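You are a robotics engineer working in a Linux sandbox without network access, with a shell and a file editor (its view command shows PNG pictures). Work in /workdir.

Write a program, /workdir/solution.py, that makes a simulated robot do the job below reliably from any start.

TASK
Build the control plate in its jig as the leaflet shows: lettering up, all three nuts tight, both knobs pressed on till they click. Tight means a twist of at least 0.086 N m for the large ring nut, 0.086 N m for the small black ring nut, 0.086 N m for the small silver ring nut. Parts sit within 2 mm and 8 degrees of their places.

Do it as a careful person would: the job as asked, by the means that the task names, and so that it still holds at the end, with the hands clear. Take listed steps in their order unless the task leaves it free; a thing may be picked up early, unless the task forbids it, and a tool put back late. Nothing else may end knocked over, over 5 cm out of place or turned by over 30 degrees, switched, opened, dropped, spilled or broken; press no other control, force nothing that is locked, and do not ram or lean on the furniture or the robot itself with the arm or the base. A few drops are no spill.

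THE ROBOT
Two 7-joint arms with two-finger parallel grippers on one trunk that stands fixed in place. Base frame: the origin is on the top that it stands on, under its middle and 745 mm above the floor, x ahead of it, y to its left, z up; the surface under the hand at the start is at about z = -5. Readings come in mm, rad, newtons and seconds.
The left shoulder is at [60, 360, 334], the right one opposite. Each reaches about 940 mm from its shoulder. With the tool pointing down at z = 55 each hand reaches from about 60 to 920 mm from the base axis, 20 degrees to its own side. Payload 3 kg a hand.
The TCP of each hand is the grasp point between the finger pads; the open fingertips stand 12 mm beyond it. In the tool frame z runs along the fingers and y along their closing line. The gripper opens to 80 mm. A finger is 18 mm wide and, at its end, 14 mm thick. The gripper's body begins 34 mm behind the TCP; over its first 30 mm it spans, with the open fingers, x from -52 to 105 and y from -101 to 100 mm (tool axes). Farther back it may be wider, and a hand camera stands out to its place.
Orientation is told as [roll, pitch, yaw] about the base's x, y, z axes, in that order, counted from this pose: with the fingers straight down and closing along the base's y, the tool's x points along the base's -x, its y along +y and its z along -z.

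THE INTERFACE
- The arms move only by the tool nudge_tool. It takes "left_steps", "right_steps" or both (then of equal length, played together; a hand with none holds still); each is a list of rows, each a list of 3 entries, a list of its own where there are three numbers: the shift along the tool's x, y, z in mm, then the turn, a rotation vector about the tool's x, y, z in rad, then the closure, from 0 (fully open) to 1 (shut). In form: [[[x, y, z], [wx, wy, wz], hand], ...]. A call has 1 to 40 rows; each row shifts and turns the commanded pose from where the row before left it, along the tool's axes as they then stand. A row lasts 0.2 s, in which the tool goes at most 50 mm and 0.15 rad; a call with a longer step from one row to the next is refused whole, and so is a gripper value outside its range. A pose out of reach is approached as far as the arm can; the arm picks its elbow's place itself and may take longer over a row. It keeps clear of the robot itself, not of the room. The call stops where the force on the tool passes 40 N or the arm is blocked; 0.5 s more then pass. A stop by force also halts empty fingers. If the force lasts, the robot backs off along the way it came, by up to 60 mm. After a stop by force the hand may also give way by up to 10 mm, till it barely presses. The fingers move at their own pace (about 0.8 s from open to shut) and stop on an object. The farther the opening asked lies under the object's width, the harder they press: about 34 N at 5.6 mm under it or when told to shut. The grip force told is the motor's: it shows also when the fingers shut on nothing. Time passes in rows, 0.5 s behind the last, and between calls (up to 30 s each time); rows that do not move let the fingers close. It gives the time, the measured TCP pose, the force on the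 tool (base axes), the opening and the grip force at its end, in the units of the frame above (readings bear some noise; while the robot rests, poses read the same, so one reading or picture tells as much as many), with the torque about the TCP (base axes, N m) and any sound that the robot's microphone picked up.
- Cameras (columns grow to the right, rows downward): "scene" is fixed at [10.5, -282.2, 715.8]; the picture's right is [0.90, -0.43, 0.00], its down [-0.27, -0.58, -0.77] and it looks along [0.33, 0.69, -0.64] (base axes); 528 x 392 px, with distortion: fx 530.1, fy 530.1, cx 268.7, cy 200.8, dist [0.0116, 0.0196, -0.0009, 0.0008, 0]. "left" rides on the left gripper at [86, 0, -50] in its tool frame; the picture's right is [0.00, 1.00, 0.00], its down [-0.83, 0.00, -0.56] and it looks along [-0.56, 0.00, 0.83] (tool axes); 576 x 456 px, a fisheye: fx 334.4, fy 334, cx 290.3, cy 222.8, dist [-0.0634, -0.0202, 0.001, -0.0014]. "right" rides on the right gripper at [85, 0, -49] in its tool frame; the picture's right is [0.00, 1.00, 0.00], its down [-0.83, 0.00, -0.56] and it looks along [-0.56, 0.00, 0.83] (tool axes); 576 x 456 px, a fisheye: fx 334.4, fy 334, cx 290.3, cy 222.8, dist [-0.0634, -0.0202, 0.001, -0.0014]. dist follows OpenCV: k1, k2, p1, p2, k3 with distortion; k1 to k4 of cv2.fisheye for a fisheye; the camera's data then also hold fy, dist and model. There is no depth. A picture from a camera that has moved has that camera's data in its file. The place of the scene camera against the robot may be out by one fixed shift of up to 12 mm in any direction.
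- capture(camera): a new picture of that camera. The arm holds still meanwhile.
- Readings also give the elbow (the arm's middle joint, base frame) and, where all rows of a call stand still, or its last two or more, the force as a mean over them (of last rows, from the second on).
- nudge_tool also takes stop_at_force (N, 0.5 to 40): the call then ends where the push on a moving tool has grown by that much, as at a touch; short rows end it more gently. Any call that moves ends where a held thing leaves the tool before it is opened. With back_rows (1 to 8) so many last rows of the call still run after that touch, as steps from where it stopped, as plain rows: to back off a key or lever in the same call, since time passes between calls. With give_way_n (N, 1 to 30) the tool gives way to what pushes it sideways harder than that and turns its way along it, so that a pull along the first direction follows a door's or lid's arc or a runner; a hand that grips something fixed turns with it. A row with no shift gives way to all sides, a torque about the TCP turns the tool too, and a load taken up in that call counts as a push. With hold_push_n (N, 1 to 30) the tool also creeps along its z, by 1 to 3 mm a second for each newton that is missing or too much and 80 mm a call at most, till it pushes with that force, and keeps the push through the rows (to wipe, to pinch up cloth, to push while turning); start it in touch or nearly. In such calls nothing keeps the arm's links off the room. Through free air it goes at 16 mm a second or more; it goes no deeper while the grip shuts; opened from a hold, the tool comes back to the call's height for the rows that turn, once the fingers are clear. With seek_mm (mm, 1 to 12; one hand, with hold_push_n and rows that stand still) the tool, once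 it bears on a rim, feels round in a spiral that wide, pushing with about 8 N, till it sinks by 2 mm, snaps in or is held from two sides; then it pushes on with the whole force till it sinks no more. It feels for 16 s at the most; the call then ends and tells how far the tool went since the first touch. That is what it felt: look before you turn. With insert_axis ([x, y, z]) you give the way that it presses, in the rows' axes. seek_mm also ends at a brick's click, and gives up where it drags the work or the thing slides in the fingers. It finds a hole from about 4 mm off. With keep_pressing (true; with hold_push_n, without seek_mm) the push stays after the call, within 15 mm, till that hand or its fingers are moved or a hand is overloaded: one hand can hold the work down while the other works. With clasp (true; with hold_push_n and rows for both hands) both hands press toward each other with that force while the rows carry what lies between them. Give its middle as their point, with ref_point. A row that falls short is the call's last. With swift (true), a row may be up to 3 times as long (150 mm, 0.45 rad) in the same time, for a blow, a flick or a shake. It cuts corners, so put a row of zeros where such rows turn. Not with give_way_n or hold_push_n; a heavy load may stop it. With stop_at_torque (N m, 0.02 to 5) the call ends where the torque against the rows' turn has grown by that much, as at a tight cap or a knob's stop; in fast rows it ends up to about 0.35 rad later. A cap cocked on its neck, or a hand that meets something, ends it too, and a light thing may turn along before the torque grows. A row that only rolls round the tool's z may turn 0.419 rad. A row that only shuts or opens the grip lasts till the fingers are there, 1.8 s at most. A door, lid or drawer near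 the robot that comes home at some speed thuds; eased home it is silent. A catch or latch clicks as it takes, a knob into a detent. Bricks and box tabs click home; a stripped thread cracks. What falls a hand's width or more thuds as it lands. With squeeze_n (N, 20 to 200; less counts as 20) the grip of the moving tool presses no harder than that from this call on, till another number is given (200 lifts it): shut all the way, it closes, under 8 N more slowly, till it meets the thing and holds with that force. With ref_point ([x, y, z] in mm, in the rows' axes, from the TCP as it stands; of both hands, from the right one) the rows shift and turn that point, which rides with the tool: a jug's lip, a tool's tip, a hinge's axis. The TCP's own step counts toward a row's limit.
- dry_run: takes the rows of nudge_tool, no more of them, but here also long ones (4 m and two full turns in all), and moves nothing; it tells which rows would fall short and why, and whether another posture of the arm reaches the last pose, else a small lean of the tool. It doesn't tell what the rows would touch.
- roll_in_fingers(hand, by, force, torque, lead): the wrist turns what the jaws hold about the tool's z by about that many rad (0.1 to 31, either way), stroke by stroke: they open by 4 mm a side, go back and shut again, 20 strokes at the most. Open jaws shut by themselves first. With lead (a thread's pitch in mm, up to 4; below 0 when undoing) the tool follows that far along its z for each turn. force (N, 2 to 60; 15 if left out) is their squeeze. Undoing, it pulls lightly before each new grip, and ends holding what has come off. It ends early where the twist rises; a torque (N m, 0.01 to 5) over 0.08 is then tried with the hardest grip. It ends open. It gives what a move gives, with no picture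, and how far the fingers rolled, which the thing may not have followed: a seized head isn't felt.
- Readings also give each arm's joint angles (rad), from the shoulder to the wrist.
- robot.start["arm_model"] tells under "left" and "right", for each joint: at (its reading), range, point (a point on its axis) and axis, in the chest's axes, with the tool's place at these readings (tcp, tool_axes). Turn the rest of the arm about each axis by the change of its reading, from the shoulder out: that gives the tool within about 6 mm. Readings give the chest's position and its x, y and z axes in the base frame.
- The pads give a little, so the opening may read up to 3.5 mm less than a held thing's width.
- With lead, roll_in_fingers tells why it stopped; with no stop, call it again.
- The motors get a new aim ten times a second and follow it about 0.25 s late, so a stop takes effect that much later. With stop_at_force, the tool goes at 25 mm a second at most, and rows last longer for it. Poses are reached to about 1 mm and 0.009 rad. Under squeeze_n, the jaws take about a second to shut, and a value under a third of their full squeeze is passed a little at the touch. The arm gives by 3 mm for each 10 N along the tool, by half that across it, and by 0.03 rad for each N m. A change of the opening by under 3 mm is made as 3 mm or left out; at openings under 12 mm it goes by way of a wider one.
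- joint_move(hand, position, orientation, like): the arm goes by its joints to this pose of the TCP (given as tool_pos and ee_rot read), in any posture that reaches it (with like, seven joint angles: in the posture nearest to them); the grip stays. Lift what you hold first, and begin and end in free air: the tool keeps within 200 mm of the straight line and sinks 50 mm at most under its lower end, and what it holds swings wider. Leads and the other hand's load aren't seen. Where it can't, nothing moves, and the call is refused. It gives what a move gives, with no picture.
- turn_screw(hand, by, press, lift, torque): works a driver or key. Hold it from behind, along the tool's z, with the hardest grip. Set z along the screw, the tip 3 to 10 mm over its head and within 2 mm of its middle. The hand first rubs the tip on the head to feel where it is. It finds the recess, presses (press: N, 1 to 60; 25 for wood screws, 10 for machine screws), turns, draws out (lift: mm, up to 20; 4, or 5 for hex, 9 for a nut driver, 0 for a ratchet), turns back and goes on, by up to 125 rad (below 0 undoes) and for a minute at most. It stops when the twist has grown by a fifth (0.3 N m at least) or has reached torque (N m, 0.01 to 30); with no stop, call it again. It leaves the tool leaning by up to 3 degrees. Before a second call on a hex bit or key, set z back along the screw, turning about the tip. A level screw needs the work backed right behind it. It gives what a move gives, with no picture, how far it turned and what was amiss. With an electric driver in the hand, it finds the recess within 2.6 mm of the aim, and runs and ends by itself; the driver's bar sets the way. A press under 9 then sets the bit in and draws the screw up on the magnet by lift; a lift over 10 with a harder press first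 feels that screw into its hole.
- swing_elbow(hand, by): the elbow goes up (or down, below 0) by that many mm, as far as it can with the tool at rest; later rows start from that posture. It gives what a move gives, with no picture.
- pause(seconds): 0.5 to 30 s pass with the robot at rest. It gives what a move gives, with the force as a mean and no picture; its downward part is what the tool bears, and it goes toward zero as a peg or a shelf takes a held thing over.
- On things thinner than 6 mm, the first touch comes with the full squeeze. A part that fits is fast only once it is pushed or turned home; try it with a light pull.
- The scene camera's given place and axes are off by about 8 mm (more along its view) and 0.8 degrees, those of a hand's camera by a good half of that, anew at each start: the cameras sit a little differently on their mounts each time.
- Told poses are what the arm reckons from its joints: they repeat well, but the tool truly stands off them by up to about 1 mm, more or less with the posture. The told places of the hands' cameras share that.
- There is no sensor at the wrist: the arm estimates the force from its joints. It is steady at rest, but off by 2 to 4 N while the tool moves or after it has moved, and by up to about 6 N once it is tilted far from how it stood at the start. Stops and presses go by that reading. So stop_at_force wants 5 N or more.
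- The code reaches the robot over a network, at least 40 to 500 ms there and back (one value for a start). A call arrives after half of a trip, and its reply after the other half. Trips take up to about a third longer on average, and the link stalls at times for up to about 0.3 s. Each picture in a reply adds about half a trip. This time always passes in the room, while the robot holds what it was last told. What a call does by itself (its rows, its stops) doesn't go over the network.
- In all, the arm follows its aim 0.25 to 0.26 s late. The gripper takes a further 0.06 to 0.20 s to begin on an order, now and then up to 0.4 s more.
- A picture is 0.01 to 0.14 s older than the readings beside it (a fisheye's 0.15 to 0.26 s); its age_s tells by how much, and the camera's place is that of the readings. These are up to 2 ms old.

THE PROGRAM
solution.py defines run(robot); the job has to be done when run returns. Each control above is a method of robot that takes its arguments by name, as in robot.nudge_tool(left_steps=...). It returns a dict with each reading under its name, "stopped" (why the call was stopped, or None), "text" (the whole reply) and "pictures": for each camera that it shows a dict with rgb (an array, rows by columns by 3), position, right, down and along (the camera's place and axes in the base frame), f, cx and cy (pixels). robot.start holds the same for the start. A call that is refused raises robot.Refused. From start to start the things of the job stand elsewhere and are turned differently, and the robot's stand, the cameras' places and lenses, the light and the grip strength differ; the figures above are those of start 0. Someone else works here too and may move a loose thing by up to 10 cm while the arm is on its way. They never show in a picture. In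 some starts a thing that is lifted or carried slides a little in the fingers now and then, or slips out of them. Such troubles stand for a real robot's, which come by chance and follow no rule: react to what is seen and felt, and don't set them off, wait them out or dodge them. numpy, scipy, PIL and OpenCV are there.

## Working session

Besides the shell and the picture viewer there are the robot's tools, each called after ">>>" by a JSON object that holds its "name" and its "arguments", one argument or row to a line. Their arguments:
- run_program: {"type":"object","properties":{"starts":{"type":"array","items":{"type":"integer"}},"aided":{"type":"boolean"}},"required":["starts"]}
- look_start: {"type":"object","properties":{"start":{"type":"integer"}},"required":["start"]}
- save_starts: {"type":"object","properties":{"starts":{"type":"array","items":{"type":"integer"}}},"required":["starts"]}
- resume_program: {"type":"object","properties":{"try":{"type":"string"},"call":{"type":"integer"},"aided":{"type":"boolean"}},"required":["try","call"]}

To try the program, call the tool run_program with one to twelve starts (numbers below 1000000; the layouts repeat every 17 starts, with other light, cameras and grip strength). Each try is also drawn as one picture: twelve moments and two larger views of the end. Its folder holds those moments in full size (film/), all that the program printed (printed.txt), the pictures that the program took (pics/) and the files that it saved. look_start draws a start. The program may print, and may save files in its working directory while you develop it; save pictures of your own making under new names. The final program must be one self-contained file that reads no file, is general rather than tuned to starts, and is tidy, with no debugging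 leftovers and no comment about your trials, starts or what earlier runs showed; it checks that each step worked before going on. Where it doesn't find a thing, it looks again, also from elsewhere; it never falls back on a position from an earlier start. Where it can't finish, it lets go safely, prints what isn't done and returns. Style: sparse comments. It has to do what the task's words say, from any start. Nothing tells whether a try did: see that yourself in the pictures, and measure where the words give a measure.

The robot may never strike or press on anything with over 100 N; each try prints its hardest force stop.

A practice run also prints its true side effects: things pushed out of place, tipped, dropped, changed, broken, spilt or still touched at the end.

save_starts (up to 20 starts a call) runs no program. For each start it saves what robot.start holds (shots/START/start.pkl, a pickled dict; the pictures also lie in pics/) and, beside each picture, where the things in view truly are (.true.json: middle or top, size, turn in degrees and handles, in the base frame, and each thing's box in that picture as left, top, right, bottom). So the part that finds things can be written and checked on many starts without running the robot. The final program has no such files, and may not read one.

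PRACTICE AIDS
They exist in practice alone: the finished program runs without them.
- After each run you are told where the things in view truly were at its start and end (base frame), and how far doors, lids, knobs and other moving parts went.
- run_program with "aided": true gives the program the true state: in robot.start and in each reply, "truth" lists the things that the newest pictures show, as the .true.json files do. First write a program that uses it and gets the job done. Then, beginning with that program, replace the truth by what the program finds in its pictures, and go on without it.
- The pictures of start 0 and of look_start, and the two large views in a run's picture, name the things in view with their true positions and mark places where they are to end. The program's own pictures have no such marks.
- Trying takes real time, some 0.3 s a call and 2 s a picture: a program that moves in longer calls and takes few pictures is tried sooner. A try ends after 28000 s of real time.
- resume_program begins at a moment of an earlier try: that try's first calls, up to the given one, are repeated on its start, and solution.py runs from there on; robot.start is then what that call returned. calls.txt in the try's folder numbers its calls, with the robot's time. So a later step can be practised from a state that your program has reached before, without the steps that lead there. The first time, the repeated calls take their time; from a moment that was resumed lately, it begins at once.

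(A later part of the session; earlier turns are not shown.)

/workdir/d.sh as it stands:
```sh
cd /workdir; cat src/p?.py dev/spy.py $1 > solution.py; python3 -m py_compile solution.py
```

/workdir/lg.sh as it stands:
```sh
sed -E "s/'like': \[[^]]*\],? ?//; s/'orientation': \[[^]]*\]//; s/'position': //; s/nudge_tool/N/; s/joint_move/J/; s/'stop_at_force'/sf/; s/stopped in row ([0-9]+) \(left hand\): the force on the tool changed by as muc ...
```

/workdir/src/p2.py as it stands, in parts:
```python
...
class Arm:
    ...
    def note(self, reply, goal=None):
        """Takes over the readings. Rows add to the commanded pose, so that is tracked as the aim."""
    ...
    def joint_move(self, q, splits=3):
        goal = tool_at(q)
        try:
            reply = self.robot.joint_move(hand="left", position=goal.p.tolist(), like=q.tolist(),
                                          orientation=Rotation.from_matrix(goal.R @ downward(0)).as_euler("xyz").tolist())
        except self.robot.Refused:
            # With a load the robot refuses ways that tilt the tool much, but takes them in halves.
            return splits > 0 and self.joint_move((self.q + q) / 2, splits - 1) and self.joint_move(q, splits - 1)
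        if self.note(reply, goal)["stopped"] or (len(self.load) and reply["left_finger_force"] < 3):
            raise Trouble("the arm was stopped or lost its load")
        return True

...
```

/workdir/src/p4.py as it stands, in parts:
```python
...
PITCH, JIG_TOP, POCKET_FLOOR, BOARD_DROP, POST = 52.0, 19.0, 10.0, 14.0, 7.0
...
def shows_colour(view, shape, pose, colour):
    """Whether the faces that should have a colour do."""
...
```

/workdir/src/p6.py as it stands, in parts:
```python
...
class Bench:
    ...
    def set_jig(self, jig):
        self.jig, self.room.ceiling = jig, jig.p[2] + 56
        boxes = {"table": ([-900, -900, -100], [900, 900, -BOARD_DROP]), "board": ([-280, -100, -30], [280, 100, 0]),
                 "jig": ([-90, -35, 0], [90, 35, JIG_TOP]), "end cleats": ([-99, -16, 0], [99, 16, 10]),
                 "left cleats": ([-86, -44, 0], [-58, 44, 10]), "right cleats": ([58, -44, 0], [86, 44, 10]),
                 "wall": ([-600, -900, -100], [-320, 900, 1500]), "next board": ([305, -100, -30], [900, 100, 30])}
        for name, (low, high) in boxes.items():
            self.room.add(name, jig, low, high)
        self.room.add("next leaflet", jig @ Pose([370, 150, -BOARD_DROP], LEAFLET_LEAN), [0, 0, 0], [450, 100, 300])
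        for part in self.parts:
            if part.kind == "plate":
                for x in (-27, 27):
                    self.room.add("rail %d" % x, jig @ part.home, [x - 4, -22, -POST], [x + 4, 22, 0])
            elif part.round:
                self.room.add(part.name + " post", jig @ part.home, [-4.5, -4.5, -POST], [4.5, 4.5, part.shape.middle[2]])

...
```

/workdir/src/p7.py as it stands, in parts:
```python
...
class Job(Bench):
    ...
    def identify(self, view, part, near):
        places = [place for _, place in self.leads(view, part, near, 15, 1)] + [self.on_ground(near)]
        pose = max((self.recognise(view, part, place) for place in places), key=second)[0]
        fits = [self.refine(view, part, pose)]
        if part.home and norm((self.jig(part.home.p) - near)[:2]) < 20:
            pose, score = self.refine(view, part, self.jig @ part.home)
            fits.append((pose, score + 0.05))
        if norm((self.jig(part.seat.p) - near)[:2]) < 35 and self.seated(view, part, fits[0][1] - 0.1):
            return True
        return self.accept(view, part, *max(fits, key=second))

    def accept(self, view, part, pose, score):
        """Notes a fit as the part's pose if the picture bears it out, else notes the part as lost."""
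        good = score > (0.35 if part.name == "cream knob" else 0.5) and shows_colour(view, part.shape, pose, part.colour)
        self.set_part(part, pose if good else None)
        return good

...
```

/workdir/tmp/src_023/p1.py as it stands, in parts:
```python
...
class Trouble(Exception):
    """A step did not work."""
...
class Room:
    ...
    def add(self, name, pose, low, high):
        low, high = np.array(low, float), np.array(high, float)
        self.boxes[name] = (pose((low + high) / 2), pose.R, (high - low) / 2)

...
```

```bash
cd /workdir && sh lg.sh 024_start12 | cut -c1-290 | sed -E 's/ q \[[^]]*\]//' | awk 'NR<62 || !/^[0-9]* N {sf: 15/'
```

```text
   ## PLAN black nut cost 5.4 w 14.3 [ 0.  0. 13.] (252 216 27 y-91 l0) (299 408 57 y-91 l0) True [ 0.  0. 37.]
3 N {sf: 15,'l': (6,[0.3,-0.1,-20.6],[0.0,0.0,0.0],0.6)} ->t 483.7 p [301.2,460.6,99.1] [-0.005,0.014,0.548] F [0.7,0.6,-2.2] T -0.14 w 31.9 0.1
4 N {'squeeze_n': 200,'l': (2,[0,0,0],[0,0,0],0.66)} ->t 485.0 p [301.2,460.5,99.0] [-0.005,0.014,0.548] F [0.8,0.5,-2.0] T -0.15 w 27.9 0.0
5 J {[278.23,-24.238,216.965],} ->t 489.2 p [277.8,-24.1,217.2] [0.293,-0.739,-1.188] F [1.8,1.6,-1.1] T -0.25 w 27.9 0.1
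6 J {[251.701,216.316,99.268],} ->t 494.5 p [251.8,216.4,99.1] [0.004,-0.002,-1.583] F [-1.1,-1.1,0.2] T 0.03 w 27.9 0.1
8 N {sf: 15,'l': (13,[-0.0,-0.1,51.9],[0.002,0.001,0.0],0.66)} ->t 498.0 p [251.6,215.8,47.2] [0.004,0.0,-1.583] F [-1.3,1.2,0.4] T 0.14 w 27.9 0.2
   ## seen black nut c9 0.88 [251.7 216.4  14.4] yaw -90.8 tilt 0.0 TRUE [251.0,217.0,17.0] y-91.0 t0 [14.0,20.0]
11 N {sf: 7,'l': (17,[0.3,-0.0,19.9],[0.002,0.0,0.0],0.66)} ->t 502.8 p [251.5,216.0,26.9] [-0.004,0.005,-1.583] F [-0.4,0.9,0.1] T 0.24 w 27.9 0.0
12 N {'squeeze_n': 25,'l': (2,[0,0,0],[0,0,0],1.0)} ->t 504.6 p [251.5,216.3,26.8] [-0.009,0.0,-1.583] F [-0.2,0.2,-0.4] T -0.15 w 13.9 22.7
14 N {sf: 15,'l': (4,[0.0,-0.1,-14.0],[0.0,0.0,0.0],1.0)} ->t 506.3 p [251.5,216.2,40.9] [-0.009,0.0,-1.583] F [-0.5,1.9,-2.6] T -0.1 w 13.9 22.4
16 N {sf: 15,'l': (12,[31.8,30.6,-0.2],[0.0,-0.0,-0.0],1.0)} ->t 510.0 p [283.6,247.9,41.0] [-0.009,0.0,-1.585] F [-1.1,-0.5,0.1] T 0.18 w 0.0 6.8 stopped in row 12 (left hand): the held thing left the tool; the commanded pose is now the measured o
   ## PRINT Trying again: a straight move was stopped.
17 N {'squeeze_n': 25,'l': (2,[0,0,0],[0,0,0],1.0)} ->t 511.1 p [283.4,247.8,41.0] [-0.009,0.0,-1.583] F [-1.2,-0.4,0.0] T 0.18 w 0.0 6.9
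18 N {'squeeze_n': 200,'l': (2,[0,0,0],[0,0,0],0.84)} ->t 512.5 p [283.4,247.8,41.0] [-0.009,0.0,-1.583] F [-1.2,-0.4,0.0] T 0.18 w 13.0 0.1
20 N {sf: 15,'l': (7,[0.0,0.0,-25.0],[0.0,0.0,0.0],0.84)} ->t 514.8 p [284.0,247.6,66.4] [-0.009,-0.002,-1.585] F [-0.9,0.4,-2.3] T 0.01 w 13.0 0.1
22 N {sf: 15,'l': (9,[-0.0,-0.3,-33.3],[0.0,0.0,0.0],0.84)} ->t 518.0 p [284.0,247.8,99.8] [-0.009,-0.002,-1.583] F [-0.2,1.2,-1.4] T 0.07 w 13.0 0.0
23 N {'squeeze_n': 200,'l': (2,[0,0,0],[0,0,0],0.0)} ->t 519.7 p [283.9,247.9,99.6] [-0.009,0.0,-1.583] F [-0.2,1.1,-1.3] T 0.07 w 79.6 0.1
24 J {[366.86,189.429,108.574],} ->t 521.6 p [366.6,189.4,108.3] [0.253,-0.147,-1.375] F [-0.9,-0.1,-0.3] T -0.1 w 79.6 0.0
25 J {[319.733,226.823,159.821],} ->t 524.7 p [319.5,226.7,159.9] [0.0,0.351,-0.524] F [-0.1,1.5,-1.1] T -0.05 w 79.6 0.0
27 N {'squeeze_n': 200,'l': (2,[0,0,0],[0,0,0],0.25)} ->t 530.5 p [319.9,226.7,159.7] [0.0,0.351,-0.524] F [-0.2,1.5,-0.8] T -0.07 w 59.6 0.0
28 J {[277.359,222.462,100.478],} ->t 535.8 p [277.0,222.6,100.7] [0.0,-0.147,-1.567] F [2.9,-0.6,-1.5] T -0.11 w 59.6 0.0
30 N {sf: 15,'l': (6,[3.1,0.1,20.7],[0.0,-0.001,0.002],0.25)} ->t 537.9 p [277.6,222.3,79.8] [0.0,-0.148,-1.567] F [1.2,-0.2,0.0] T 0.07 w 59.6 0.1
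   ## seen black nut c31 0.88 [277.5 243.6   7.4] yaw -0.2 tilt 0.0 TRUE [278.0,244.0,10.0] y-91.0 t0 [7.0,13.0]
   ## PLAN black nut cost 5.3 w 14.3 [ 0.  0. 13.] (278 244 20 y-150 l0) (299 408 57 y-151 l0) True [ 0.  0. 37.]
33 N {sf: 15,'l': (6,[-3.1,-0.0,-20.6],[0.0,0.0,0.0],0.25)} ->t 543.6 p [277.7,222.2,100.3] [0.0,-0.147,-1.567] F [1.5,0.3,-1.8] T -0.1 w 59.6 0.0
34 N {'squeeze_n': 200,'l': (2,[0,0,0],[0,0,0],0.66)} ->t 545.1 p [277.7,222.2,100.2] [0.0,-0.148,-1.567] F [1.5,0.2,-1.8] T -0.11 w 27.5 0.0
35 J {[277.502,243.557,99.271],} ->t 552.2 p [277.0,243.3,99.1] [0.004,0.0,-2.62] F [1.4,-0.9,0.8] T 0.06 w 27.5 0.1
37 N {sf: 15,'l': (15,[0.2,-0.0,58.8],[0.002,0.0,0.0],0.66)} ->t 556.2 p [277.5,243.6,40.9] [0.0,0.002,-2.62] F [0.4,0.8,1.7] T 0.05 w 27.5 0.1
   ## seen black nut c38 0.88 [277.7 243.4   7.3] yaw -0.2 tilt 0.0 TRUE [278.0,244.0,10.0] y-91.0 t0 [7.0,13.0]
40 N {sf: 7,'l': (20,[0.1,0.3,23.8],[0.0,-0.001,0.0],0.66)} ->t 560.4 p [277.6,243.7,26.2] [-0.002,0.002,-2.62] F [2.2,-1.3,9.6] T 0.03 w 27.3 0.0 TOUCH 14
42 N {sf: 15,'l': (4,[-0.0,0.3,-14.1],[-0.002,-0.002,0.001],0.66)} ->t 562.1 p [277.5,243.1,40.5] [-0.002,0.0,-2.62] F [0.8,0.2,-1.2] T -0.06 w 27.5 0.0
   ## PRINT Trying again: the fingers met something beside the black nut.
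44 N {sf: 15,'l': (15,[0.0,-0.1,-58.9],[0.0,0.0,0.0],0.66)} ->t 566.5 p [277.4,243.4,98.3] [-0.002,0.0,-2.62] F [1.8,1.9,-2.6] T -0.03 w 27.5 0.1
45 N {'squeeze_n': 200,'l': (2,[0,0,0],[0,0,0],0.0)} ->t 568.2 p [277.5,243.4,98.2] [-0.002,0.0,-2.62] F [1.7,1.8,-2.5] T -0.04 w 80.1 0.0
46 J {[442.23,175.578,142.034],} ->t 570.5 p [442.3,175.5,141.4] [0.459,0.11,-1.794] F [-1.9,0.7,-0.6] T -0.04 w 80.1 0.0
47 J {[314.067,222.419,162.763],} ->t 573.2 p [313.1,222.3,162.6] [-0.004,0.351,-0.525] F [2.1,2.0,-1.0] T 0.31 w 80.1 0.1
49 N {'squeeze_n': 200,'l': (2,[0,0,0],[0,0,0],0.25)} ->t 579.2 p [313.4,222.2,162.4] [-0.004,0.351,-0.527] F [2.2,2.0,-0.9] T 0.32 w 60.1 0.1
50 J {[277.384,222.332,100.478],} ->t 584.4 p [277.1,222.6,100.8] [-0.004,-0.15,-1.569] F [0.8,0.7,1.0] T 0.02 w 60.1 0.1
52 N {sf: 15,'l': (6,[3.0,0.1,20.8],[-0.001,0.0,0.001],0.25)} ->t 586.6 p [277.3,221.7,79.5] [-0.004,-0.15,-1.569] F [0.9,1.2,2.0] T 0.17 w 60.1 0.0
   ## seen black nut c53 0.87 [277.8 243.5   7.4] yaw 0.2 tilt 0.0 TRUE [278.0,244.0,10.0] y-91.0 t0 [7.0,13.0]
   ## PLAN black nut cost 5.3 w 14.3 [ 0.  0. 13.] (278 243 20 y-165 l0) (299 408 57 y-166 l0) True [ 0.  0. 37.]
55 N {sf: 15,'l': (6,[-3.1,-0.0,-20.8],[0.0,0.0,0.0],0.25)} ->t 592.3 p [277.5,222.3,100.2] [0.002,-0.148,-1.571] F [1.8,2.1,-0.5] T -0.08 w 60.1 0.0
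56 N {'squeeze_n': 200,'l': (2,[0,0,0],[0,0,0],0.66)} ->t 593.8 p [277.5,222.2,100.1] [0.002,-0.148,-1.571] F [1.7,2.0,-0.4] T -0.09 w 27.1 0.0
57 J {[277.816,243.445,99.273],} ->t 600.9 p [277.6,243.8,99.4] [0.0,0.0,-2.873] F [-0.1,-0.1,-0.7] T -0.07 w 27.1 0.1
59 N {sf: 15,'l': (15,[0.0,0.2,58.9],[0.0,0.0,0.001],0.66)} ->t 604.9 p [277.8,243.4,40.6] [-0.002,0.0,-2.875] F [0.3,0.7,1.1] T -0.05 w 27.1 0.0
   ## seen black nut c60 0.88 [278.  243.5   7.3] yaw 0.2 tilt 0.0 TRUE [278.0,244.0,10.0] y-91.0 t0 [7.0,13.0]
62 N {sf: 7,'l': (20,[0.2,0.0,23.7],[-0.001,0.0,0.0],0.66)} ->t 610.2 p [278.0,243.5,19.4] [0.0,0.0,-2.875] F [1.4,1.5,0.7] T 0.08 w 27.1 0.1 TOUCH 20
63 N {'l': (1,[0.0,0.0,-0.3],[0.0,0.0,0.0],0.66)} ->t 611.1 p [277.9,243.5,19.4] [0.0,0.0,-2.875] F [1.4,1.5,0.7] T 0.09 w 27.1 0.0
64 N {'squeeze_n': 25,'l': (2,[0,0,0],[0,0,0],1.0)} ->t 612.8 p [278.0,243.4,19.4] [0.0,0.0,-2.875] F [1.4,1.6,0.4] T 0.03 w 13.9 22.6
66 N {sf: 15,'l': (4,[0.0,0.0,-14.0],[0.0,0.0,0.0],1.0)} ->t 614.6 p [278.0,243.4,34.1] [0.0,0.0,-2.875] F [0.0,0.8,-2.3] T -0.12 w 13.9 22.5
68 N {sf: 15,'l': (2,[0.0,0.0,-7.0],[0.0,0.0,0.0],1.0)} ->t 616.4 p [278.1,243.4,40.7] [0.0,0.0,-2.873] F [0.0,1.1,-1.6] T -0.12 w 13.9 22.3
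70 N {sf: 15,'l': (15,[15.8,-38.3,-42.0],[-0.0,-0.0,0.005],1.0)} ->t 620.4 p [284.0,285.0,82.4] [0.002,0.0,-2.884] F [0.6,-0.9,-2.0] T 0.0 w 13.9 22.6
72 N {sf: 15,'l': (11,[15.3,-38.2,-7.1],[0.001,-0.0,0.002],1.0)} ->t 623.5 p [288.1,326.1,89.0] [0.002,0.0,-2.884] F [0.4,-2.0,-1.5] T -0.03 w 13.9 22.1
74 N {sf: 15,'l': (11,[15.7,-38.1,-0.3],[0.001,-0.0,0.004],1.0)} ->t 626.7 p [293.4,367.5,89.0] [0.002,0.0,-2.884] F [0.1,-1.8,-0.6] T 0.06 w 13.9 21.7
76 N {sf: 15,'l': (11,[15.5,-38.0,-0.3],[0.001,-0.0,0.006],1.0)} ->t 629.9 p [298.8,408.3,89.4] [0.002,0.0,-2.892] F [0.4,-0.8,-0.7] T 0.08 w 13.9 22.4
78 N {sf: 15,'l': (3,[0.1,0.3,8.2],[0.001,-0.0,-0.0],1.0)} ->t 631.4 p [299.0,408.5,81.7] [0.002,0.0,-2.892] F [0.1,0.6,0.5] T 0.01 w 13.9 21.9
   ## in hand black nut [1.8,-0.0,-2.5,0.0,-0.2,-0.0] [0.81,0.56,0.5,0.91] TRUE [299.0,409.0,71.0] y-93.0 t0 [68.0,74.0]
   ## jig [-0.5,1.0,-0.4,-0.0,-0.0,-0.4] 0.87
81 N {sf: 15,'l': (1,[3.0,0.1,0.1],[0.001,-0.004,0.007],1.0)} ->t 633.2 p [301.6,408.6,80.5] [0.002,0.0,-2.9] F [-0.2,0.8,-0.6] T 0.12 w 13.9 22.5
83 N {sf: 6,'l': (22,[0.2,0.0,25.9],[0.001,-0.001,-0.001],1.0)} ->t 637.4 p [301.8,408.4,64.2] [0.002,0.0,-2.9] F [0.8,0.9,-0.3] T 0.09 w 13.9 22.7 TOUCH 16
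   ## put black nut [-0.2,-0.2,6.1,-0.0,-0.2,-0.1]
84 N {'hold_push_n': 4,'ref_point': [-1.776,0.032,0.0],'l': (11,[0,0,0],[0.0,0.0,2.2],1.0)} ->t 640.4 p [299.7,407.1,61.7] [0.002,0.002,1.175] F [-1.0,0.7,2.6] T -0.04 w 13.9 22.4
85 N {'squeeze_n': 200,'l': (2,[0,0,0],[0,0,0],0.66)} ->t 641.7 p [299.7,407.0,60.7] [0.001,0.0,1.183] F [-0.1,1.1,0.3] T -0.08 w 27.7 0.0
   ## jig [-0.1,0.7,-0.3,0.0,-0.0,-0.1] 0.91
   ## over_seat black nut score 0.77 proud 5.1
   ## seen black nut c88 0.77 [300.  407.8  48.7] yaw -90.9 tilt 0.2 TRUE [300.0,408.0,51.0] y140.0 t0 [48.0,54.0]
91 J {[563.815,294.981,357.436],} ->t 651.3 p [563.8,295.3,357.6] [1.009,0.204,-1.896] F [0.2,0.6,-1.5] T -0.01 w 27.7 0.1
92 J {[299.987,407.768,99.268],} ->t 656.2 p [300.0,408.4,99.3] [0.004,0.0,1.305] F [0.4,2.3,-1.3] T 0.06 w 27.7 0.1
   ## jig [-0.3,0.6,-0.1,-0.0,0.0,-0.1] 0.9
   ## over_seat black nut score 0.75 proud 5.0
   ## seen black nut c95 0.75 [299.9 408.   48.9] yaw -90.8 tilt 0.3 TRUE [300.0,408.0,51.0] y140.0 t0 [48.0,54.0]
98 N {sf: 7,'l': (17,[-0.1,0.1,19.9],[-0.002,-0.001,0.001],0.66)} ->t 663.8 p [299.9,407.8,61.5] [0.004,0.002,1.312] F [2.0,1.0,0.6] T 0.09 w 27.7 0.1
99 N {'squeeze_n': 25,'l': (2,[0,0,0],[0,0,0],1.0)} ->t 665.5 p [299.9,407.9,61.6] [0.004,0.002,1.312] F [1.8,0.9,0.7] T 0.1 w 13.9 22.4
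100 N {'hold_push_n': 4,'ref_point': [0,0,0],'l': (11,[0,0,0],[0.0,0.0,2.2],1.0)} ->t 668.5 p [299.7,408.3,61.2] [0.004,0.004,-0.894] F [-1.2,1.2,5.1] T 0.0 w 13.9 22.0
101 roll_in_fingers {'by': 16.0,'force': 15,'torque': 0.12,'lead': 0.75} ->t 725.4 p [299.6,408.1,59.1] [0.011,0.005,-1.185] F [0.8,1.8,-0.6] T -0.05 w 22.9 0.2 fingers rolled: 16.005 strokes: 6
106 N {'squeeze_n': 200,'l': (2,[0,0,0],[0,0,0],0.66)} ->t 731.1 p [299.5,407.8,99.5] [0.01,0.005,-1.185] F [1.1,0.7,-0.9] T -0.15 w 26.8 0.1
107 J {[453.383,393.492,397.818],} ->t 734.8 p [453.3,394.0,397.7] [1.189,-0.024,-1.215] F [-1.7,0.4,-2.4] T 0.0 w 26.8 0.1
108 J {[299.899,407.953,99.268],} ->t 740.1 p [299.8,407.7,99.3] [0.002,-0.002,-1.045] F [0.4,0.5,-0.4] T -0.06 w 26.8 0.1
   ## jig [-0.1,0.2,-0.0,0.0,0.0,-0.1] 0.86
   ## over_seat black nut score 0.81 proud 2.7
   ## seen black nut c111 0.81 [299.5 407.8  46.7] yaw -90.9 tilt 0.1 TRUE [300.0,408.0,49.0] y-175.0 t0 [46.0,52.0]
114 N {sf: 7,'l': (17,[-0.0,-0.1,20.0],[0.001,0.001,0.001],0.66)} ->t 747.9 p [299.4,407.7,59.8] [0.002,-0.002,-1.045] F [0.6,1.6,2.4] T 0.01 w 26.8 0.0
115 roll_in_fingers {'by': 16.0,'force': 15,'torque': 0.12,'lead': 0.75} ->t 799.1 p [299.8,408.0,58.6] [-0.007,0.003,1.789] F [0.4,1.0,-0.3] T 0.09 w 24.0 0.0 fingers rolled: 16.005 strokes: 6
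120 N {'squeeze_n': 200,'l': (2,[0,0,0],[0,0,0],0.66)} ->t 804.6 p [299.4,407.8,99.8] [-0.007,0.003,1.789] F [-0.1,1.2,-1.9] T -0.17 w 26.8 0.1
121 J {[567.02,320.473,357.786],} ->t 809.4 p [566.7,320.6,357.7] [1.007,-0.269,-1.562] F [0.1,0.9,-1.4] T -0.18 w 26.8 0.1
122 J {[299.49,407.839,99.268],} ->t 814.2 p [299.4,407.7,99.4] [0.0,-0.004,1.834] F [0.7,0.2,-0.2] T -0.14 w 26.8 0.0
   ## jig [0.5,0.6,-0.3,0.0,-0.0,-0.2] 0.95
   ## over_seat black nut score 0.69 proud 0.8
   ## seen black nut c125 0.69 [299.8 407.2  44.4] yaw -91.0 tilt 0.1 TRUE [299.0,407.0,47.0] y-4.0 t0 [44.0,50.0]
128 N {sf: 7,'l': (17,[-0.1,0.0,20.1],[-0.0,0.002,-0.0],0.66)} ->t 822.1 p [299.8,406.9,57.6] [-0.006,0.005,1.832] F [0.8,1.0,1.1] T 0.02 w 26.8 0.0
129 roll_in_fingers {'by': 10.685,'force': 15,'torque': 0.12,'lead': 0.75} ->t 839.3 p [300.0,407.4,57.4] [-0.004,0.002,0.32] F [0.4,1.0,-0.5] T -0.16 w 23.1 0.1 fingers rolled: 2.374 strokes: 3 stopped: the twist at the wrist rose to the torque as
130 roll_in_fingers {'by': 1.5,'force': 15,'torque': 0.12,'lead': 0.75} ->t 852.7 p [300.3,407.2,57.4] [-0.002,0.002,-0.309] F [-0.3,2.2,0.4] T 0.03 w 23.1 0.0 fingers rolled: 0.524 strokes: 2 stopped: the twist at the wrist rose to the torque asked
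   ## jig [0.5,0.1,-0.1,0.0,0.0,-0.1] 0.91
   ## over_seat black nut score 0.76 proud 1.1
   ## seen black nut c133 0.76 [299.4 407.3  45. ] yaw -90.9 tilt 0.4 TRUE [300.0,407.0,47.0] y-122.0 t0 [44.0,50.0]
   ## BUILT black nut TRUE [300.0,407.0,47.0] y-122.0 t0 [44.0,50.0]
   ## PLAN silver nut cost 5.3 w 14.3 [ 0.  0. 13.] (251 164 27 y-61 l0) (299 356 57 y-61 l0) True [52.  0. 37.]
136 N {'squeeze_n': 200,'l': (2,[0,0,0],[0,0,0],0.66)} ->t 860.5 p [300.1,407.0,99.3] [-0.002,0.002,-0.309] F [0.2,1.3,-1.4] T -0.07 w 27.1 0.1
137 J {[485.807,147.458,318.694],} ->t 865.6 p [485.6,147.3,318.4] [0.424,-0.946,-1.011] F [1.3,2.6,-1.1] T -0.33 w 27.1 0.2
138 J {[251.018,164.32,99.268],} ->t 869.3 p [251.0,164.4,99.3] [0.002,0.002,-1.057] F [-0.8,1.1,-0.1] T -0.02 w 27.1 0.0
   ## seen silver nut c141 0.85 [250.4 164.3  14.3] yaw -90.8 tilt 0.0 TRUE [251.0,165.0,17.0] y-91.0 t0 [14.0,20.0]
143 N {sf: 7,'l': (17,[0.3,-0.6,20.1],[-0.0,-0.001,0.001],0.66)} ->t 877.8 p [251.1,164.4,27.4] [0.0,0.002,-1.057] F [1.2,1.8,-0.8] T 0.19 w 27.1 0.1
144 N {'squeeze_n': 25,'l': (2,[0,0,0],[0,0,0],1.0)} ->t 879.5 p [251.1,164.4,27.4] [0.0,0.001,-1.06] F [0.8,1.2,0.8] T 0.14 w 13.9 22.6
   ## in hand silver nut [0.1,0.0,-0.1,-0.0,-0.0,-0.0] [0.91,0.87,0.91,0.85] TRUE [299.0,355.0,72.0] y-91.0 t0 [69.0,75.0]
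   ## jig [0.2,0.3,0.2,0.0,0.0,-0.2] 0.85
161 N {sf: 6,'l': (22,[-0.1,0.1,26.1],[-0.0,-0.0,-0.003],1.0)} ->t 904.2 p [298.9,355.5,62.0] [0.0,0.001,-1.059] F [1.4,1.3,2.8] T 0.13 w 13.9 22.5 TOUCH 17
   ## put silver nut [-0.1,0.0,4.7,-0.0,0.0,0.2]
162 N {'hold_push_n': 4,'ref_point': [0.201,-0.026,0.0],'l': (11,[0,0,0],[0.0,0.0,2.2],1.0)} ->t 907.2 p [298.7,355.4,61.6] [0.003,0.002,3.012] F [0.4,0.5,8.4] T -0.04 w 13.9 22.4
163 N {'squeeze_n': 200,'l': (2,[0,0,0],[0,0,0],0.66)} ->t 909.0 p [298.7,355.4,61.7] [0.004,0.002,3.009] F [0.6,0.1,0.7] T -0.12 w 27.7 0.0
   ## jig [0.4,1.1,-0.4,0.0,0.0,-0.3] 0.9
   ## over_seat silver nut score 0.67 proud 5.1
   ## seen silver nut c166 0.67 [299.4 355.3  48.6] yaw -91.1 tilt 0.2 TRUE [299.0,355.0,51.0] y141.0 t0 [48.0,54.0]
169 N {'squeeze_n': 200,'l': (2,[0,0,0],[0,0,0],0.66)} ->t 914.2 p [299.0,355.0,82.4] [0.004,0.002,3.017] F [0.5,0.8,-2.1] T -0.17 w 27.7 0.2
   ## jig [0.3,1.2,-0.6,-0.0,-0.0,-0.4] 0.91
   ## over_seat silver nut score 0.63 proud 5.4
   ## seen silver nut c172 0.63 [299.4 355.4  48.7] yaw -91.1 tilt 0.3 TRUE [299.0,355.0,51.0] y141.0 t0 [48.0,54.0]
175 N {sf: 7,'l': (17,[-0.0,0.1,20.2],[0.0,0.002,0.003],0.66)} ->t 921.5 p [298.8,355.1,61.2] [0.0,-0.005,2.878] F [0.8,1.3,2.2] T 0.13 w 27.7 0.0
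176 N {'squeeze_n': 25,'l': (2,[0,0,0],[0,0,0],1.0)} ->t 923.0 p [299.0,355.2,61.4] [-0.003,0.002,2.878] F [1.7,1.3,1.3] T 0.11 w 14.1 21.7
177 N {'hold_push_n': 4,'ref_point': [0,0,0],'l': (11,[0,0,0],[0.0,0.0,2.2],1.0)} ->t 925.9 p [298.7,355.1,61.1] [0.0,-0.005,0.672] F [-1.4,0.2,1.0] T -0.12 w 14.1 21.3
178 roll_in_fingers {'by': 16.0,'force': 15,'torque': 0.12,'lead': 0.75} ->t 991.1 p [298.6,355.3,59.9] [-0.016,-0.002,0.319] F [1.1,1.3,-0.8] T 0.1 w 24.0 0.0 fingers rolled: 11.868 strokes: 8
183 N {'squeeze_n': 200,'l': (2,[0,0,0],[0,0,0],0.66)} ->t 996.7 p [298.6,354.9,99.3] [-0.016,-0.002,0.319] F [0.1,1.6,-2.1] T -0.04 w 26.8 0.0
184 J {[270.725,329.274,96.847],} ->t 1001.6 p [270.7,329.5,97.1] [0.032,-0.131,-2.854] F [1.8,2.0,-1.5] T 0.18 w 26.8 0.1
185 J {[299.398,355.365,99.268],} ->t 1005.1 p [299.7,355.4,99.4] [0.0,0.002,-0.524] F [-0.4,1.7,-0.6] T -0.04 w 26.8 0.2
   ## jig [0.5,0.1,-0.2,0.0,0.0,-0.2] 0.9
   ## over_seat silver nut score 0.62 proud 3.4
   ## seen silver nut c188 0.62 [298.5 355.2  47.1] yaw -90.9 tilt 0.2 TRUE [299.0,355.0,50.0] y57.0 t0 [47.0,53.0]
191 N {sf: 7,'l': (17,[0.0,0.1,19.8],[-0.001,-0.001,-0.0],0.66)} ->t 1012.8 p [298.6,355.1,59.9] [0.0,0.002,-0.522] F [1.0,0.7,1.0] T 0.04 w 26.8 0.1
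192 roll_in_fingers {'by': 16.0,'force': 15,'torque': 0.12,'lead': 0.75} ->t 1063.3 p [298.3,355.6,57.5] [-0.005,0.004,2.32] F [1.1,1.3,0.0] T 0.01 w 24.2 0.3 fingers rolled: 16.005 strokes: 6
197 N {'squeeze_n': 200,'l': (2,[0,0,0],[0,0,0],0.66)} ->t 1067.9 p [299.0,355.6,82.4] [-0.005,0.004,2.32] F [0.5,2.3,-1.6] T -0.13 w 27.3 0.1
   ## jig [0.6,0.9,-0.7,-0.0,-0.0,-0.3] 0.85
   ## over_seat silver nut score 0.74 proud 1.8
   ## seen silver nut c200 0.74 [299.2 355.1  45.1] yaw -91.0 tilt 0.1 TRUE [299.0,355.0,48.0] y-138.0 t0 [45.0,51.0]
203 N {sf: 7,'l': (17,[-0.1,0.1,19.9],[0.001,-0.0,0.0],0.66)} ->t 1075.4 p [299.5,354.8,57.3] [0.003,0.0,2.618] F [0.4,1.1,1.0] T 0.16 w 27.3 0.0
204 roll_in_fingers {'by': 16.0,'force': 15,'torque': 0.12,'lead': 0.75} ->t 1110.0 p [298.7,355.5,56.6] [0.0,0.0,3.041] F [2.4,2.1,-0.7] T -0.01 w 22.9 0.0 fingers rolled: 5.777 strokes: 5 stopped: the twist at the wrist rose to the torque asked f
205 roll_in_fingers {'by': 1.5,'force': 15,'torque': 0.12,'lead': 0.75} ->t 1122.1 p [298.9,355.4,56.6] [0.0,0.0,2.929] F [1.0,1.1,-1.2] T 0.12 w 22.9 0.1 fingers rolled: 0.035 strokes: 2 stopped: the twist at the wrist rose to the torque asked for
   ## jig [0.3,0.4,-0.6,0.0,0.0,-0.3] 0.91
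   ## over_seat silver nut score 0.63 proud 0.3
   ## seen silver nut c208 0.63 [298.7 355.3  43.7] yaw -91.1 tilt 0.3 TRUE [298.0,356.0,47.0] y-119.0 t0 [44.0,50.0]
   ## BUILT silver nut TRUE [298.0,356.0,47.0] y-119.0 t0 [44.0,50.0]
   ## PLAN black knob cost 2.0 w 19.5 [ 0.  0. 15.] (337 237 29 y-31 l0) (299 408 67 y-31 l0) True [ 0.  0. 44.]
211 N {'squeeze_n': 200,'l': (2,[0,0,0],[0,0,0],0.59)} ->t 1129.5 p [298.3,355.4,99.0] [0.0,0.0,2.929] F [0.9,1.3,-2.7] T -0.03 w 33.0 0.0
212 J {[448.986,17.241,474.542],} ->t 1133.8 p [448.8,17.5,474.8] [1.264,0.551,-2.469] F [1.1,1.0,-2.5] T -0.17 w 33.0 0.1
213 J {[336.983,237.196,99.268],} ->t 1138.4 p [336.9,236.8,99.2] [0.003,0.0,-0.532] F [2.6,1.6,0.2] T -0.01 w 33.0 0.1
   ## seen black knob c216 0.84 [337.2 236.9  14.4] yaw -90.8 tilt 0.0 TRUE [337.0,237.0,23.0] y-91.0 t0 [14.0,32.0]
218 N {sf: 7,'l': (20,[-0.3,-0.4,22.9],[-0.002,-0.001,-0.001],0.59)} ->t 1147.1 p [336.7,237.1,30.3] [0.004,0.0,-0.54] F [-0.4,0.9,0.0] T 0.11 w 33.0 0.0
219 N {'squeeze_n': 25,'l': (2,[0,0,0],[0,0,0],1.0)} ->t 1148.8 p [336.7,237.0,30.4] [0.004,0.0,-0.54] F [-0.5,0.7,0.1] T 0.12 w 19.1 24.2
   ## in hand black knob [0.0,-0.0,-0.1,0.0,0.0,0.0] [0.95,0.97,0.89,0.93] TRUE [299.0,408.0,80.0] y-91.0 t0 [71.0,89.0]
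   ## jig [0.0,-0.3,-0.2,0.0,0.0,-0.2] 0.9
236 N {sf: 6,'l': (16,[0.1,-0.1,18.9],[0.0,0.0,0.001],1.0)} ->t 1171.1 p [298.9,407.9,68.6] [0.005,0.0,-0.54] F [0.9,-0.1,1.5] T -0.06 w 19.1 23.8 TOUCH 15
   ## put black knob [0.0,0.4,1.1,0.0,0.1,0.2]
237 N {'squeeze_n': 200,'l': (2,[0,0,0],[0,0,0],0.59)} ->t 1172.4 p [298.8,407.9,68.6] [0.005,0.0,-0.54] F [0.5,0.3,0.4] T -0.06 w 32.1 0.1
   ## jig [0.2,-0.2,-0.0,0.0,0.0,-0.2] 0.91
   ## over_seat black knob score 0.89 proud 1.3
   ## seen black knob c240 0.89 [299.1 407.5  52.8] yaw -90.9 tilt 0.1 TRUE [299.0,408.0,61.0] y-91.0 t0 [52.0,70.0]
243 N {'squeeze_n': 200,'l': (2,[0,0,0],[0,0,0],1.0)} ->t 1178.5 p [298.8,408.1,104.4] [0.005,0.0,-0.54] F [1.4,1.5,-2.2] T -0.13 w 0.0 20.3
   ## jig [-0.0,-0.3,-0.4,0.0,0.0,-0.1] 0.93
   ## over_seat black knob score 0.90 proud 1.3
   ## seen black knob c244 0.9 [298.9 407.7  52.5] yaw -90.9 tilt 0.1 TRUE [299.0,408.0,61.0] y-91.0 t0 [52.0,70.0]
247 N {sf: 7,'l': (12,[-0.1,-0.1,14.2],[-0.002,-0.0,-0.003],1.0)} ->t 1183.5 p [299.0,408.3,82.9] [-0.003,0.0,-0.522] F [0.7,1.2,0.6] T 0.07 w 0.0 20.2 TOUCH 10
248 N {'hold_push_n': 20,'l': (8,[0,0,0],[0,0,0],1.0)} ->t 1185.9 p [299.5,408.2,81.3] [-0.002,0.003,-0.522] F [0.1,1.5,17.8] T 0.13 w 0.0 20.9 heard: snap
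250 N {sf: 40,'l': (6,[0.3,-0.7,-23.2],[-0.002,-0.003,0.002],1.0)} ->t 1188.0 p [298.0,407.8,99.9] [-0.003,0.002,-0.522] F [2.1,1.9,-2.3] T -0.06 w 0.0 20.9
   ## BUILT black knob TRUE [299.0,408.0,60.0] y-91.0 t0 [51.0,69.0]
   ## PLAN cream knob cost 1.9 w 19.5 [ 0.  0. 15.] (336 181 29 y-46 l0) (299 356 67 y-46 l0) True [52.  0. 44.]
251 N {'squeeze_n': 200,'l': (2,[0,0,0],[0,0,0],0.59)} ->t 1191.0 p [298.2,407.7,99.7] [-0.004,0.002,-0.53] F [1.5,1.5,-1.7] T 0.03 w 31.9 0.1
252 J {[336.247,181.201,99.268],} ->t 1193.8 p [336.4,181.5,99.2] [0.002,0.004,-0.796] F [0.8,2.0,-0.8] T -0.01 w 31.9 0.1
   ## seen cream knob c255 0.67 [336.1 180.6  14.3] yaw -90.8 tilt 0.0 TRUE [336.0,181.0,23.0] y-91.0 t0 [14.0,32.0]
257 N {sf: 7,'l': (20,[-0.3,-0.7,22.9],[0.001,-0.002,0.001],0.59)} ->t 1202.5 p [336.2,181.2,30.3] [0.002,0.004,-0.796] F [0.3,1.8,1.5] T 0.0 w 31.9 0.1
258 N {'squeeze_n': 25,'l': (2,[0,0,0],[0,0,0],1.0)} ->t 1204.1 p [336.0,181.2,30.2] [0.002,-0.005,-0.796] F [0.7,1.5,1.0] T -0.05 w 19.1 24.7
   ## in hand cream knob [-0.1,0.0,-0.1,0.0,0.0,0.0] [0.91,0.92,0.91,0.89] TRUE [299.0,357.0,80.0] y-91.0 t0 [71.0,89.0]
   ## jig [0.3,-0.1,-0.5,0.0,0.0,-0.2] 0.93
275 N {sf: 6,'l': (16,[0.1,-0.1,18.7],[0.001,0.001,-0.002],1.0)} ->t 1226.6 p [298.5,356.1,68.3] [0.003,-0.005,-0.805] F [1.3,0.4,2.4] T -0.02 w 19.1 24.5 TOUCH 15
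   ## put cream knob [-0.4,0.6,1.2,0.0,0.0,-0.3]
276 N {'squeeze_n': 200,'l': (2,[0,0,0],[0,0,0],0.59)} ->t 1228.0 p [298.5,356.1,68.3] [0.003,-0.005,-0.805] F [1.5,0.6,0.5] T -0.01 w 32.1 0.1
   ## jig [0.3,-0.1,-0.3,0.0,0.0,-0.3] 0.85
   ## over_seat cream knob score 0.61 proud 1.4
   ## seen cream knob c279 0.61 [298.3 355.6  52.7] yaw -91.0 tilt 0.1 TRUE [298.0,356.0,61.0] y-91.0 t0 [52.0,70.0]
282 N {'squeeze_n': 200,'l': (2,[0,0,0],[0,0,0],1.0)} ->t 1233.9 p [298.3,356.1,104.5] [0.003,-0.005,-0.805] F [0.4,0.7,-1.5] T 0.03 w 0.0 21.7
   ## jig [0.0,-0.2,-0.2,0.0,0.0,-0.3] 0.87
   ## over_seat cream knob score 0.66 proud 1.3
   ## seen cream knob c285 0.66 [298.2 355.8  52.6] yaw -91.0 tilt 0.1 TRUE [298.0,356.0,61.0] y-91.0 t0 [52.0,70.0]
288 N {sf: 7,'l': (12,[0.0,0.1,13.8],[-0.002,0.0,0.002],1.0)} ->t 1239.9 p [298.2,356.0,82.6] [-0.004,0.0,-0.782] F [0.3,1.2,2.9] T 0.1 w 0.0 21.9 TOUCH 10
289 N {'hold_push_n': 20,'l': (8,[0,0,0],[0,0,0],1.0)} ->t 1242.2 p [298.3,355.7,81.3] [-0.002,0.001,-0.78] F [-0.8,1.1,20.8] T 0.07 w 0.0 21.1 heard: snap
291 N {sf: 40,'l': (6,[0.2,-0.0,-23.3],[-0.002,-0.001,0.005],1.0)} ->t 1244.4 p [298.5,355.3,100.6] [-0.002,0.0,-0.787] F [-0.3,1.0,-2.7] T 0.0 w 0.0 21.7
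   ## BUILT cream knob TRUE [298.0,356.0,60.0] y-91.0 t0 [51.0,69.0]
292 J {[560.855,594.736,319.267],} ->t 1249.0 p [560.4,595.1,319.6] [-0.695,-0.731,0.843] F [-0.4,-0.6,-2.2] T -0.12 w 0.0 21.3
293 J {[400.0,330.0,340.0],} ->t 1252.0 p [399.8,330.4,339.9] [0.003,0.599,0.005] F [1.4,-0.7,-1.3] T 0.09 w 0.0 21.3
   ## PRINT real 946 s
```

View /workdir/runs/024_start12/film.png

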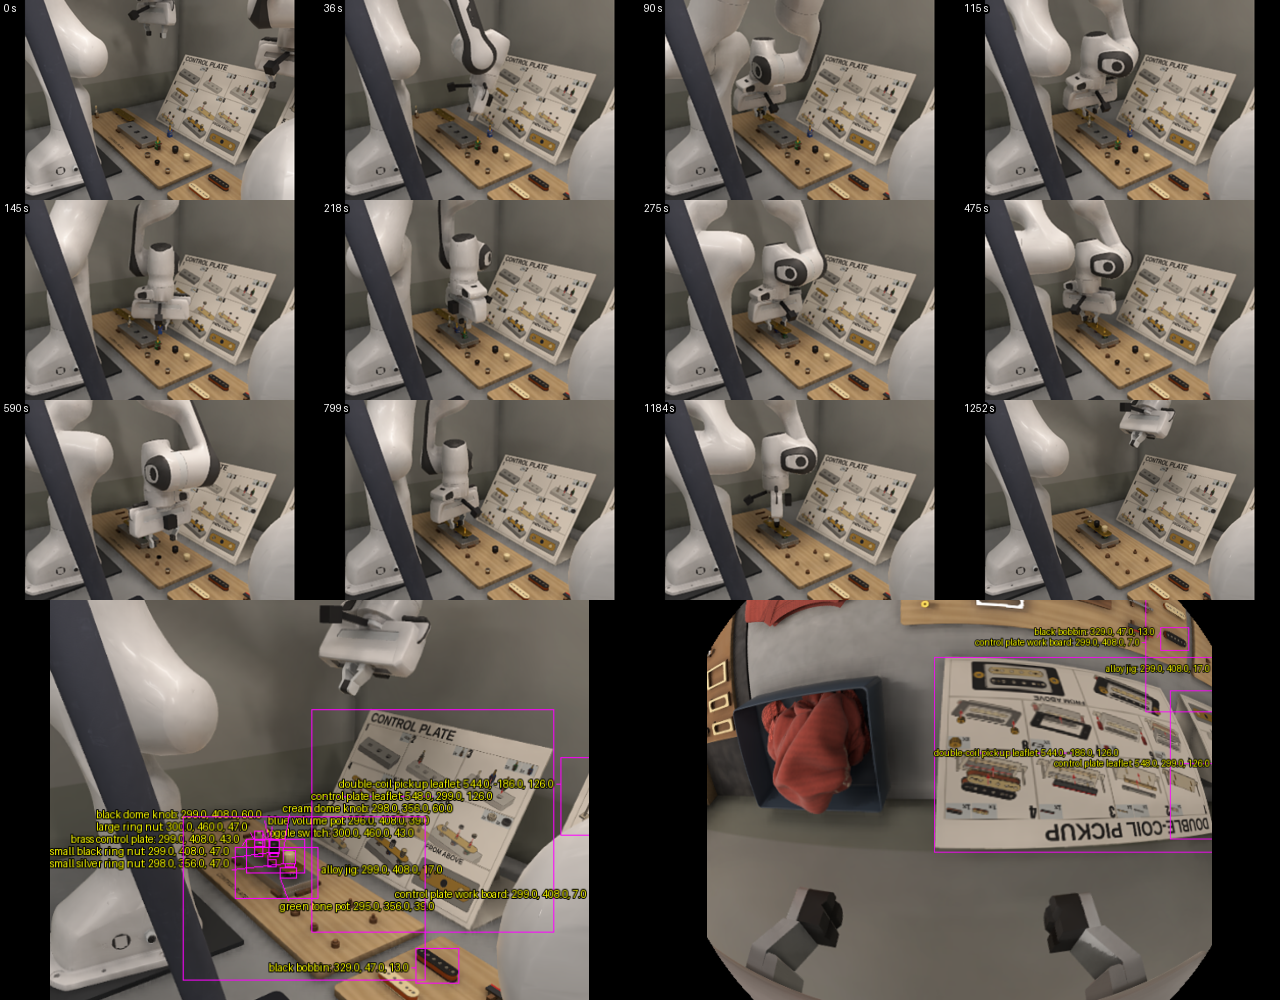

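```bash
cd /workdir && cat > dev/ed.py <<'E'
def sub(f,a,b,c=1):
    f=f if '/' in f else '/workdir/src/%s.py'%f
    s=open(f).read(); assert a in s,(f,a); open(f,'w').write(s.replace(a,b) if c==0 else s.replace(a,b,c))
def between(f,a,b,new):
    f=f if '/' in f else '/workdir/src/%s.py'%f
    s=open(f).read(); i=s.index(a); j=s.index(b,i) if b else len(s); open(f,'w').write(s[:i]+new+s[j:])
E
python3 - <<'E'
exec(open('dev/ed.py').read())
sub('p6','''                self.room.add(part.name + " post", jig @ part.home, [-4.5, -4.5, -POST], [4.5, 4.5, part.shape.middle[2]])''',
'''                r = part.shape.high[0] - 1.5
                self.room.add(part.name + " post", jig @ part.home, [-r, -r, -POST], [r, r, part.shape.middle[2]])''')
sub('p2','''        if self.note(reply, goal)["stopped"] or (len(self.load) and reply["left_finger_force"] < 3):
            raise Trouble("the arm was stopped or lost its load")
        return True''','''        stopped = self.note(reply, goal)["stopped"]
        if (stopped and "robot's body" not in stopped) or (len(self.load) and self.opening < 2):
            raise Trouble("the arm was stopped or lost its load")
        return not stopped''')
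sub('p7','''    def accept(self, view, part, pose, score):
        """Notes a fit as the part's pose if the picture bears it out, else notes the part as lost."""
        good = score > (0.35 if part.name == "cream knob" else 0.5) and shows_colour(view, part.shape, pose, part.colour)''',
'''    def accept(self, view, part, pose, score, enough=0.4):
        """Notes a fit as the part's pose if the picture bears it out, else notes the part as lost."""
        good = score > enough and shows_colour(view, part.shape, pose, part.colour)''')
sub('p7','return self.accept(view, part, *max(fits, key=second))','return self.accept(view, part, *max(fits, key=second), 0.52)')
E
cat > dev/front.py <<'E'
_b=Job.build
Job.build=lambda job,part: _b(job,part) if job.parts.index(part)<4 else None
E
sh d.sh dev/front.py; nproc
```

```text
2
```

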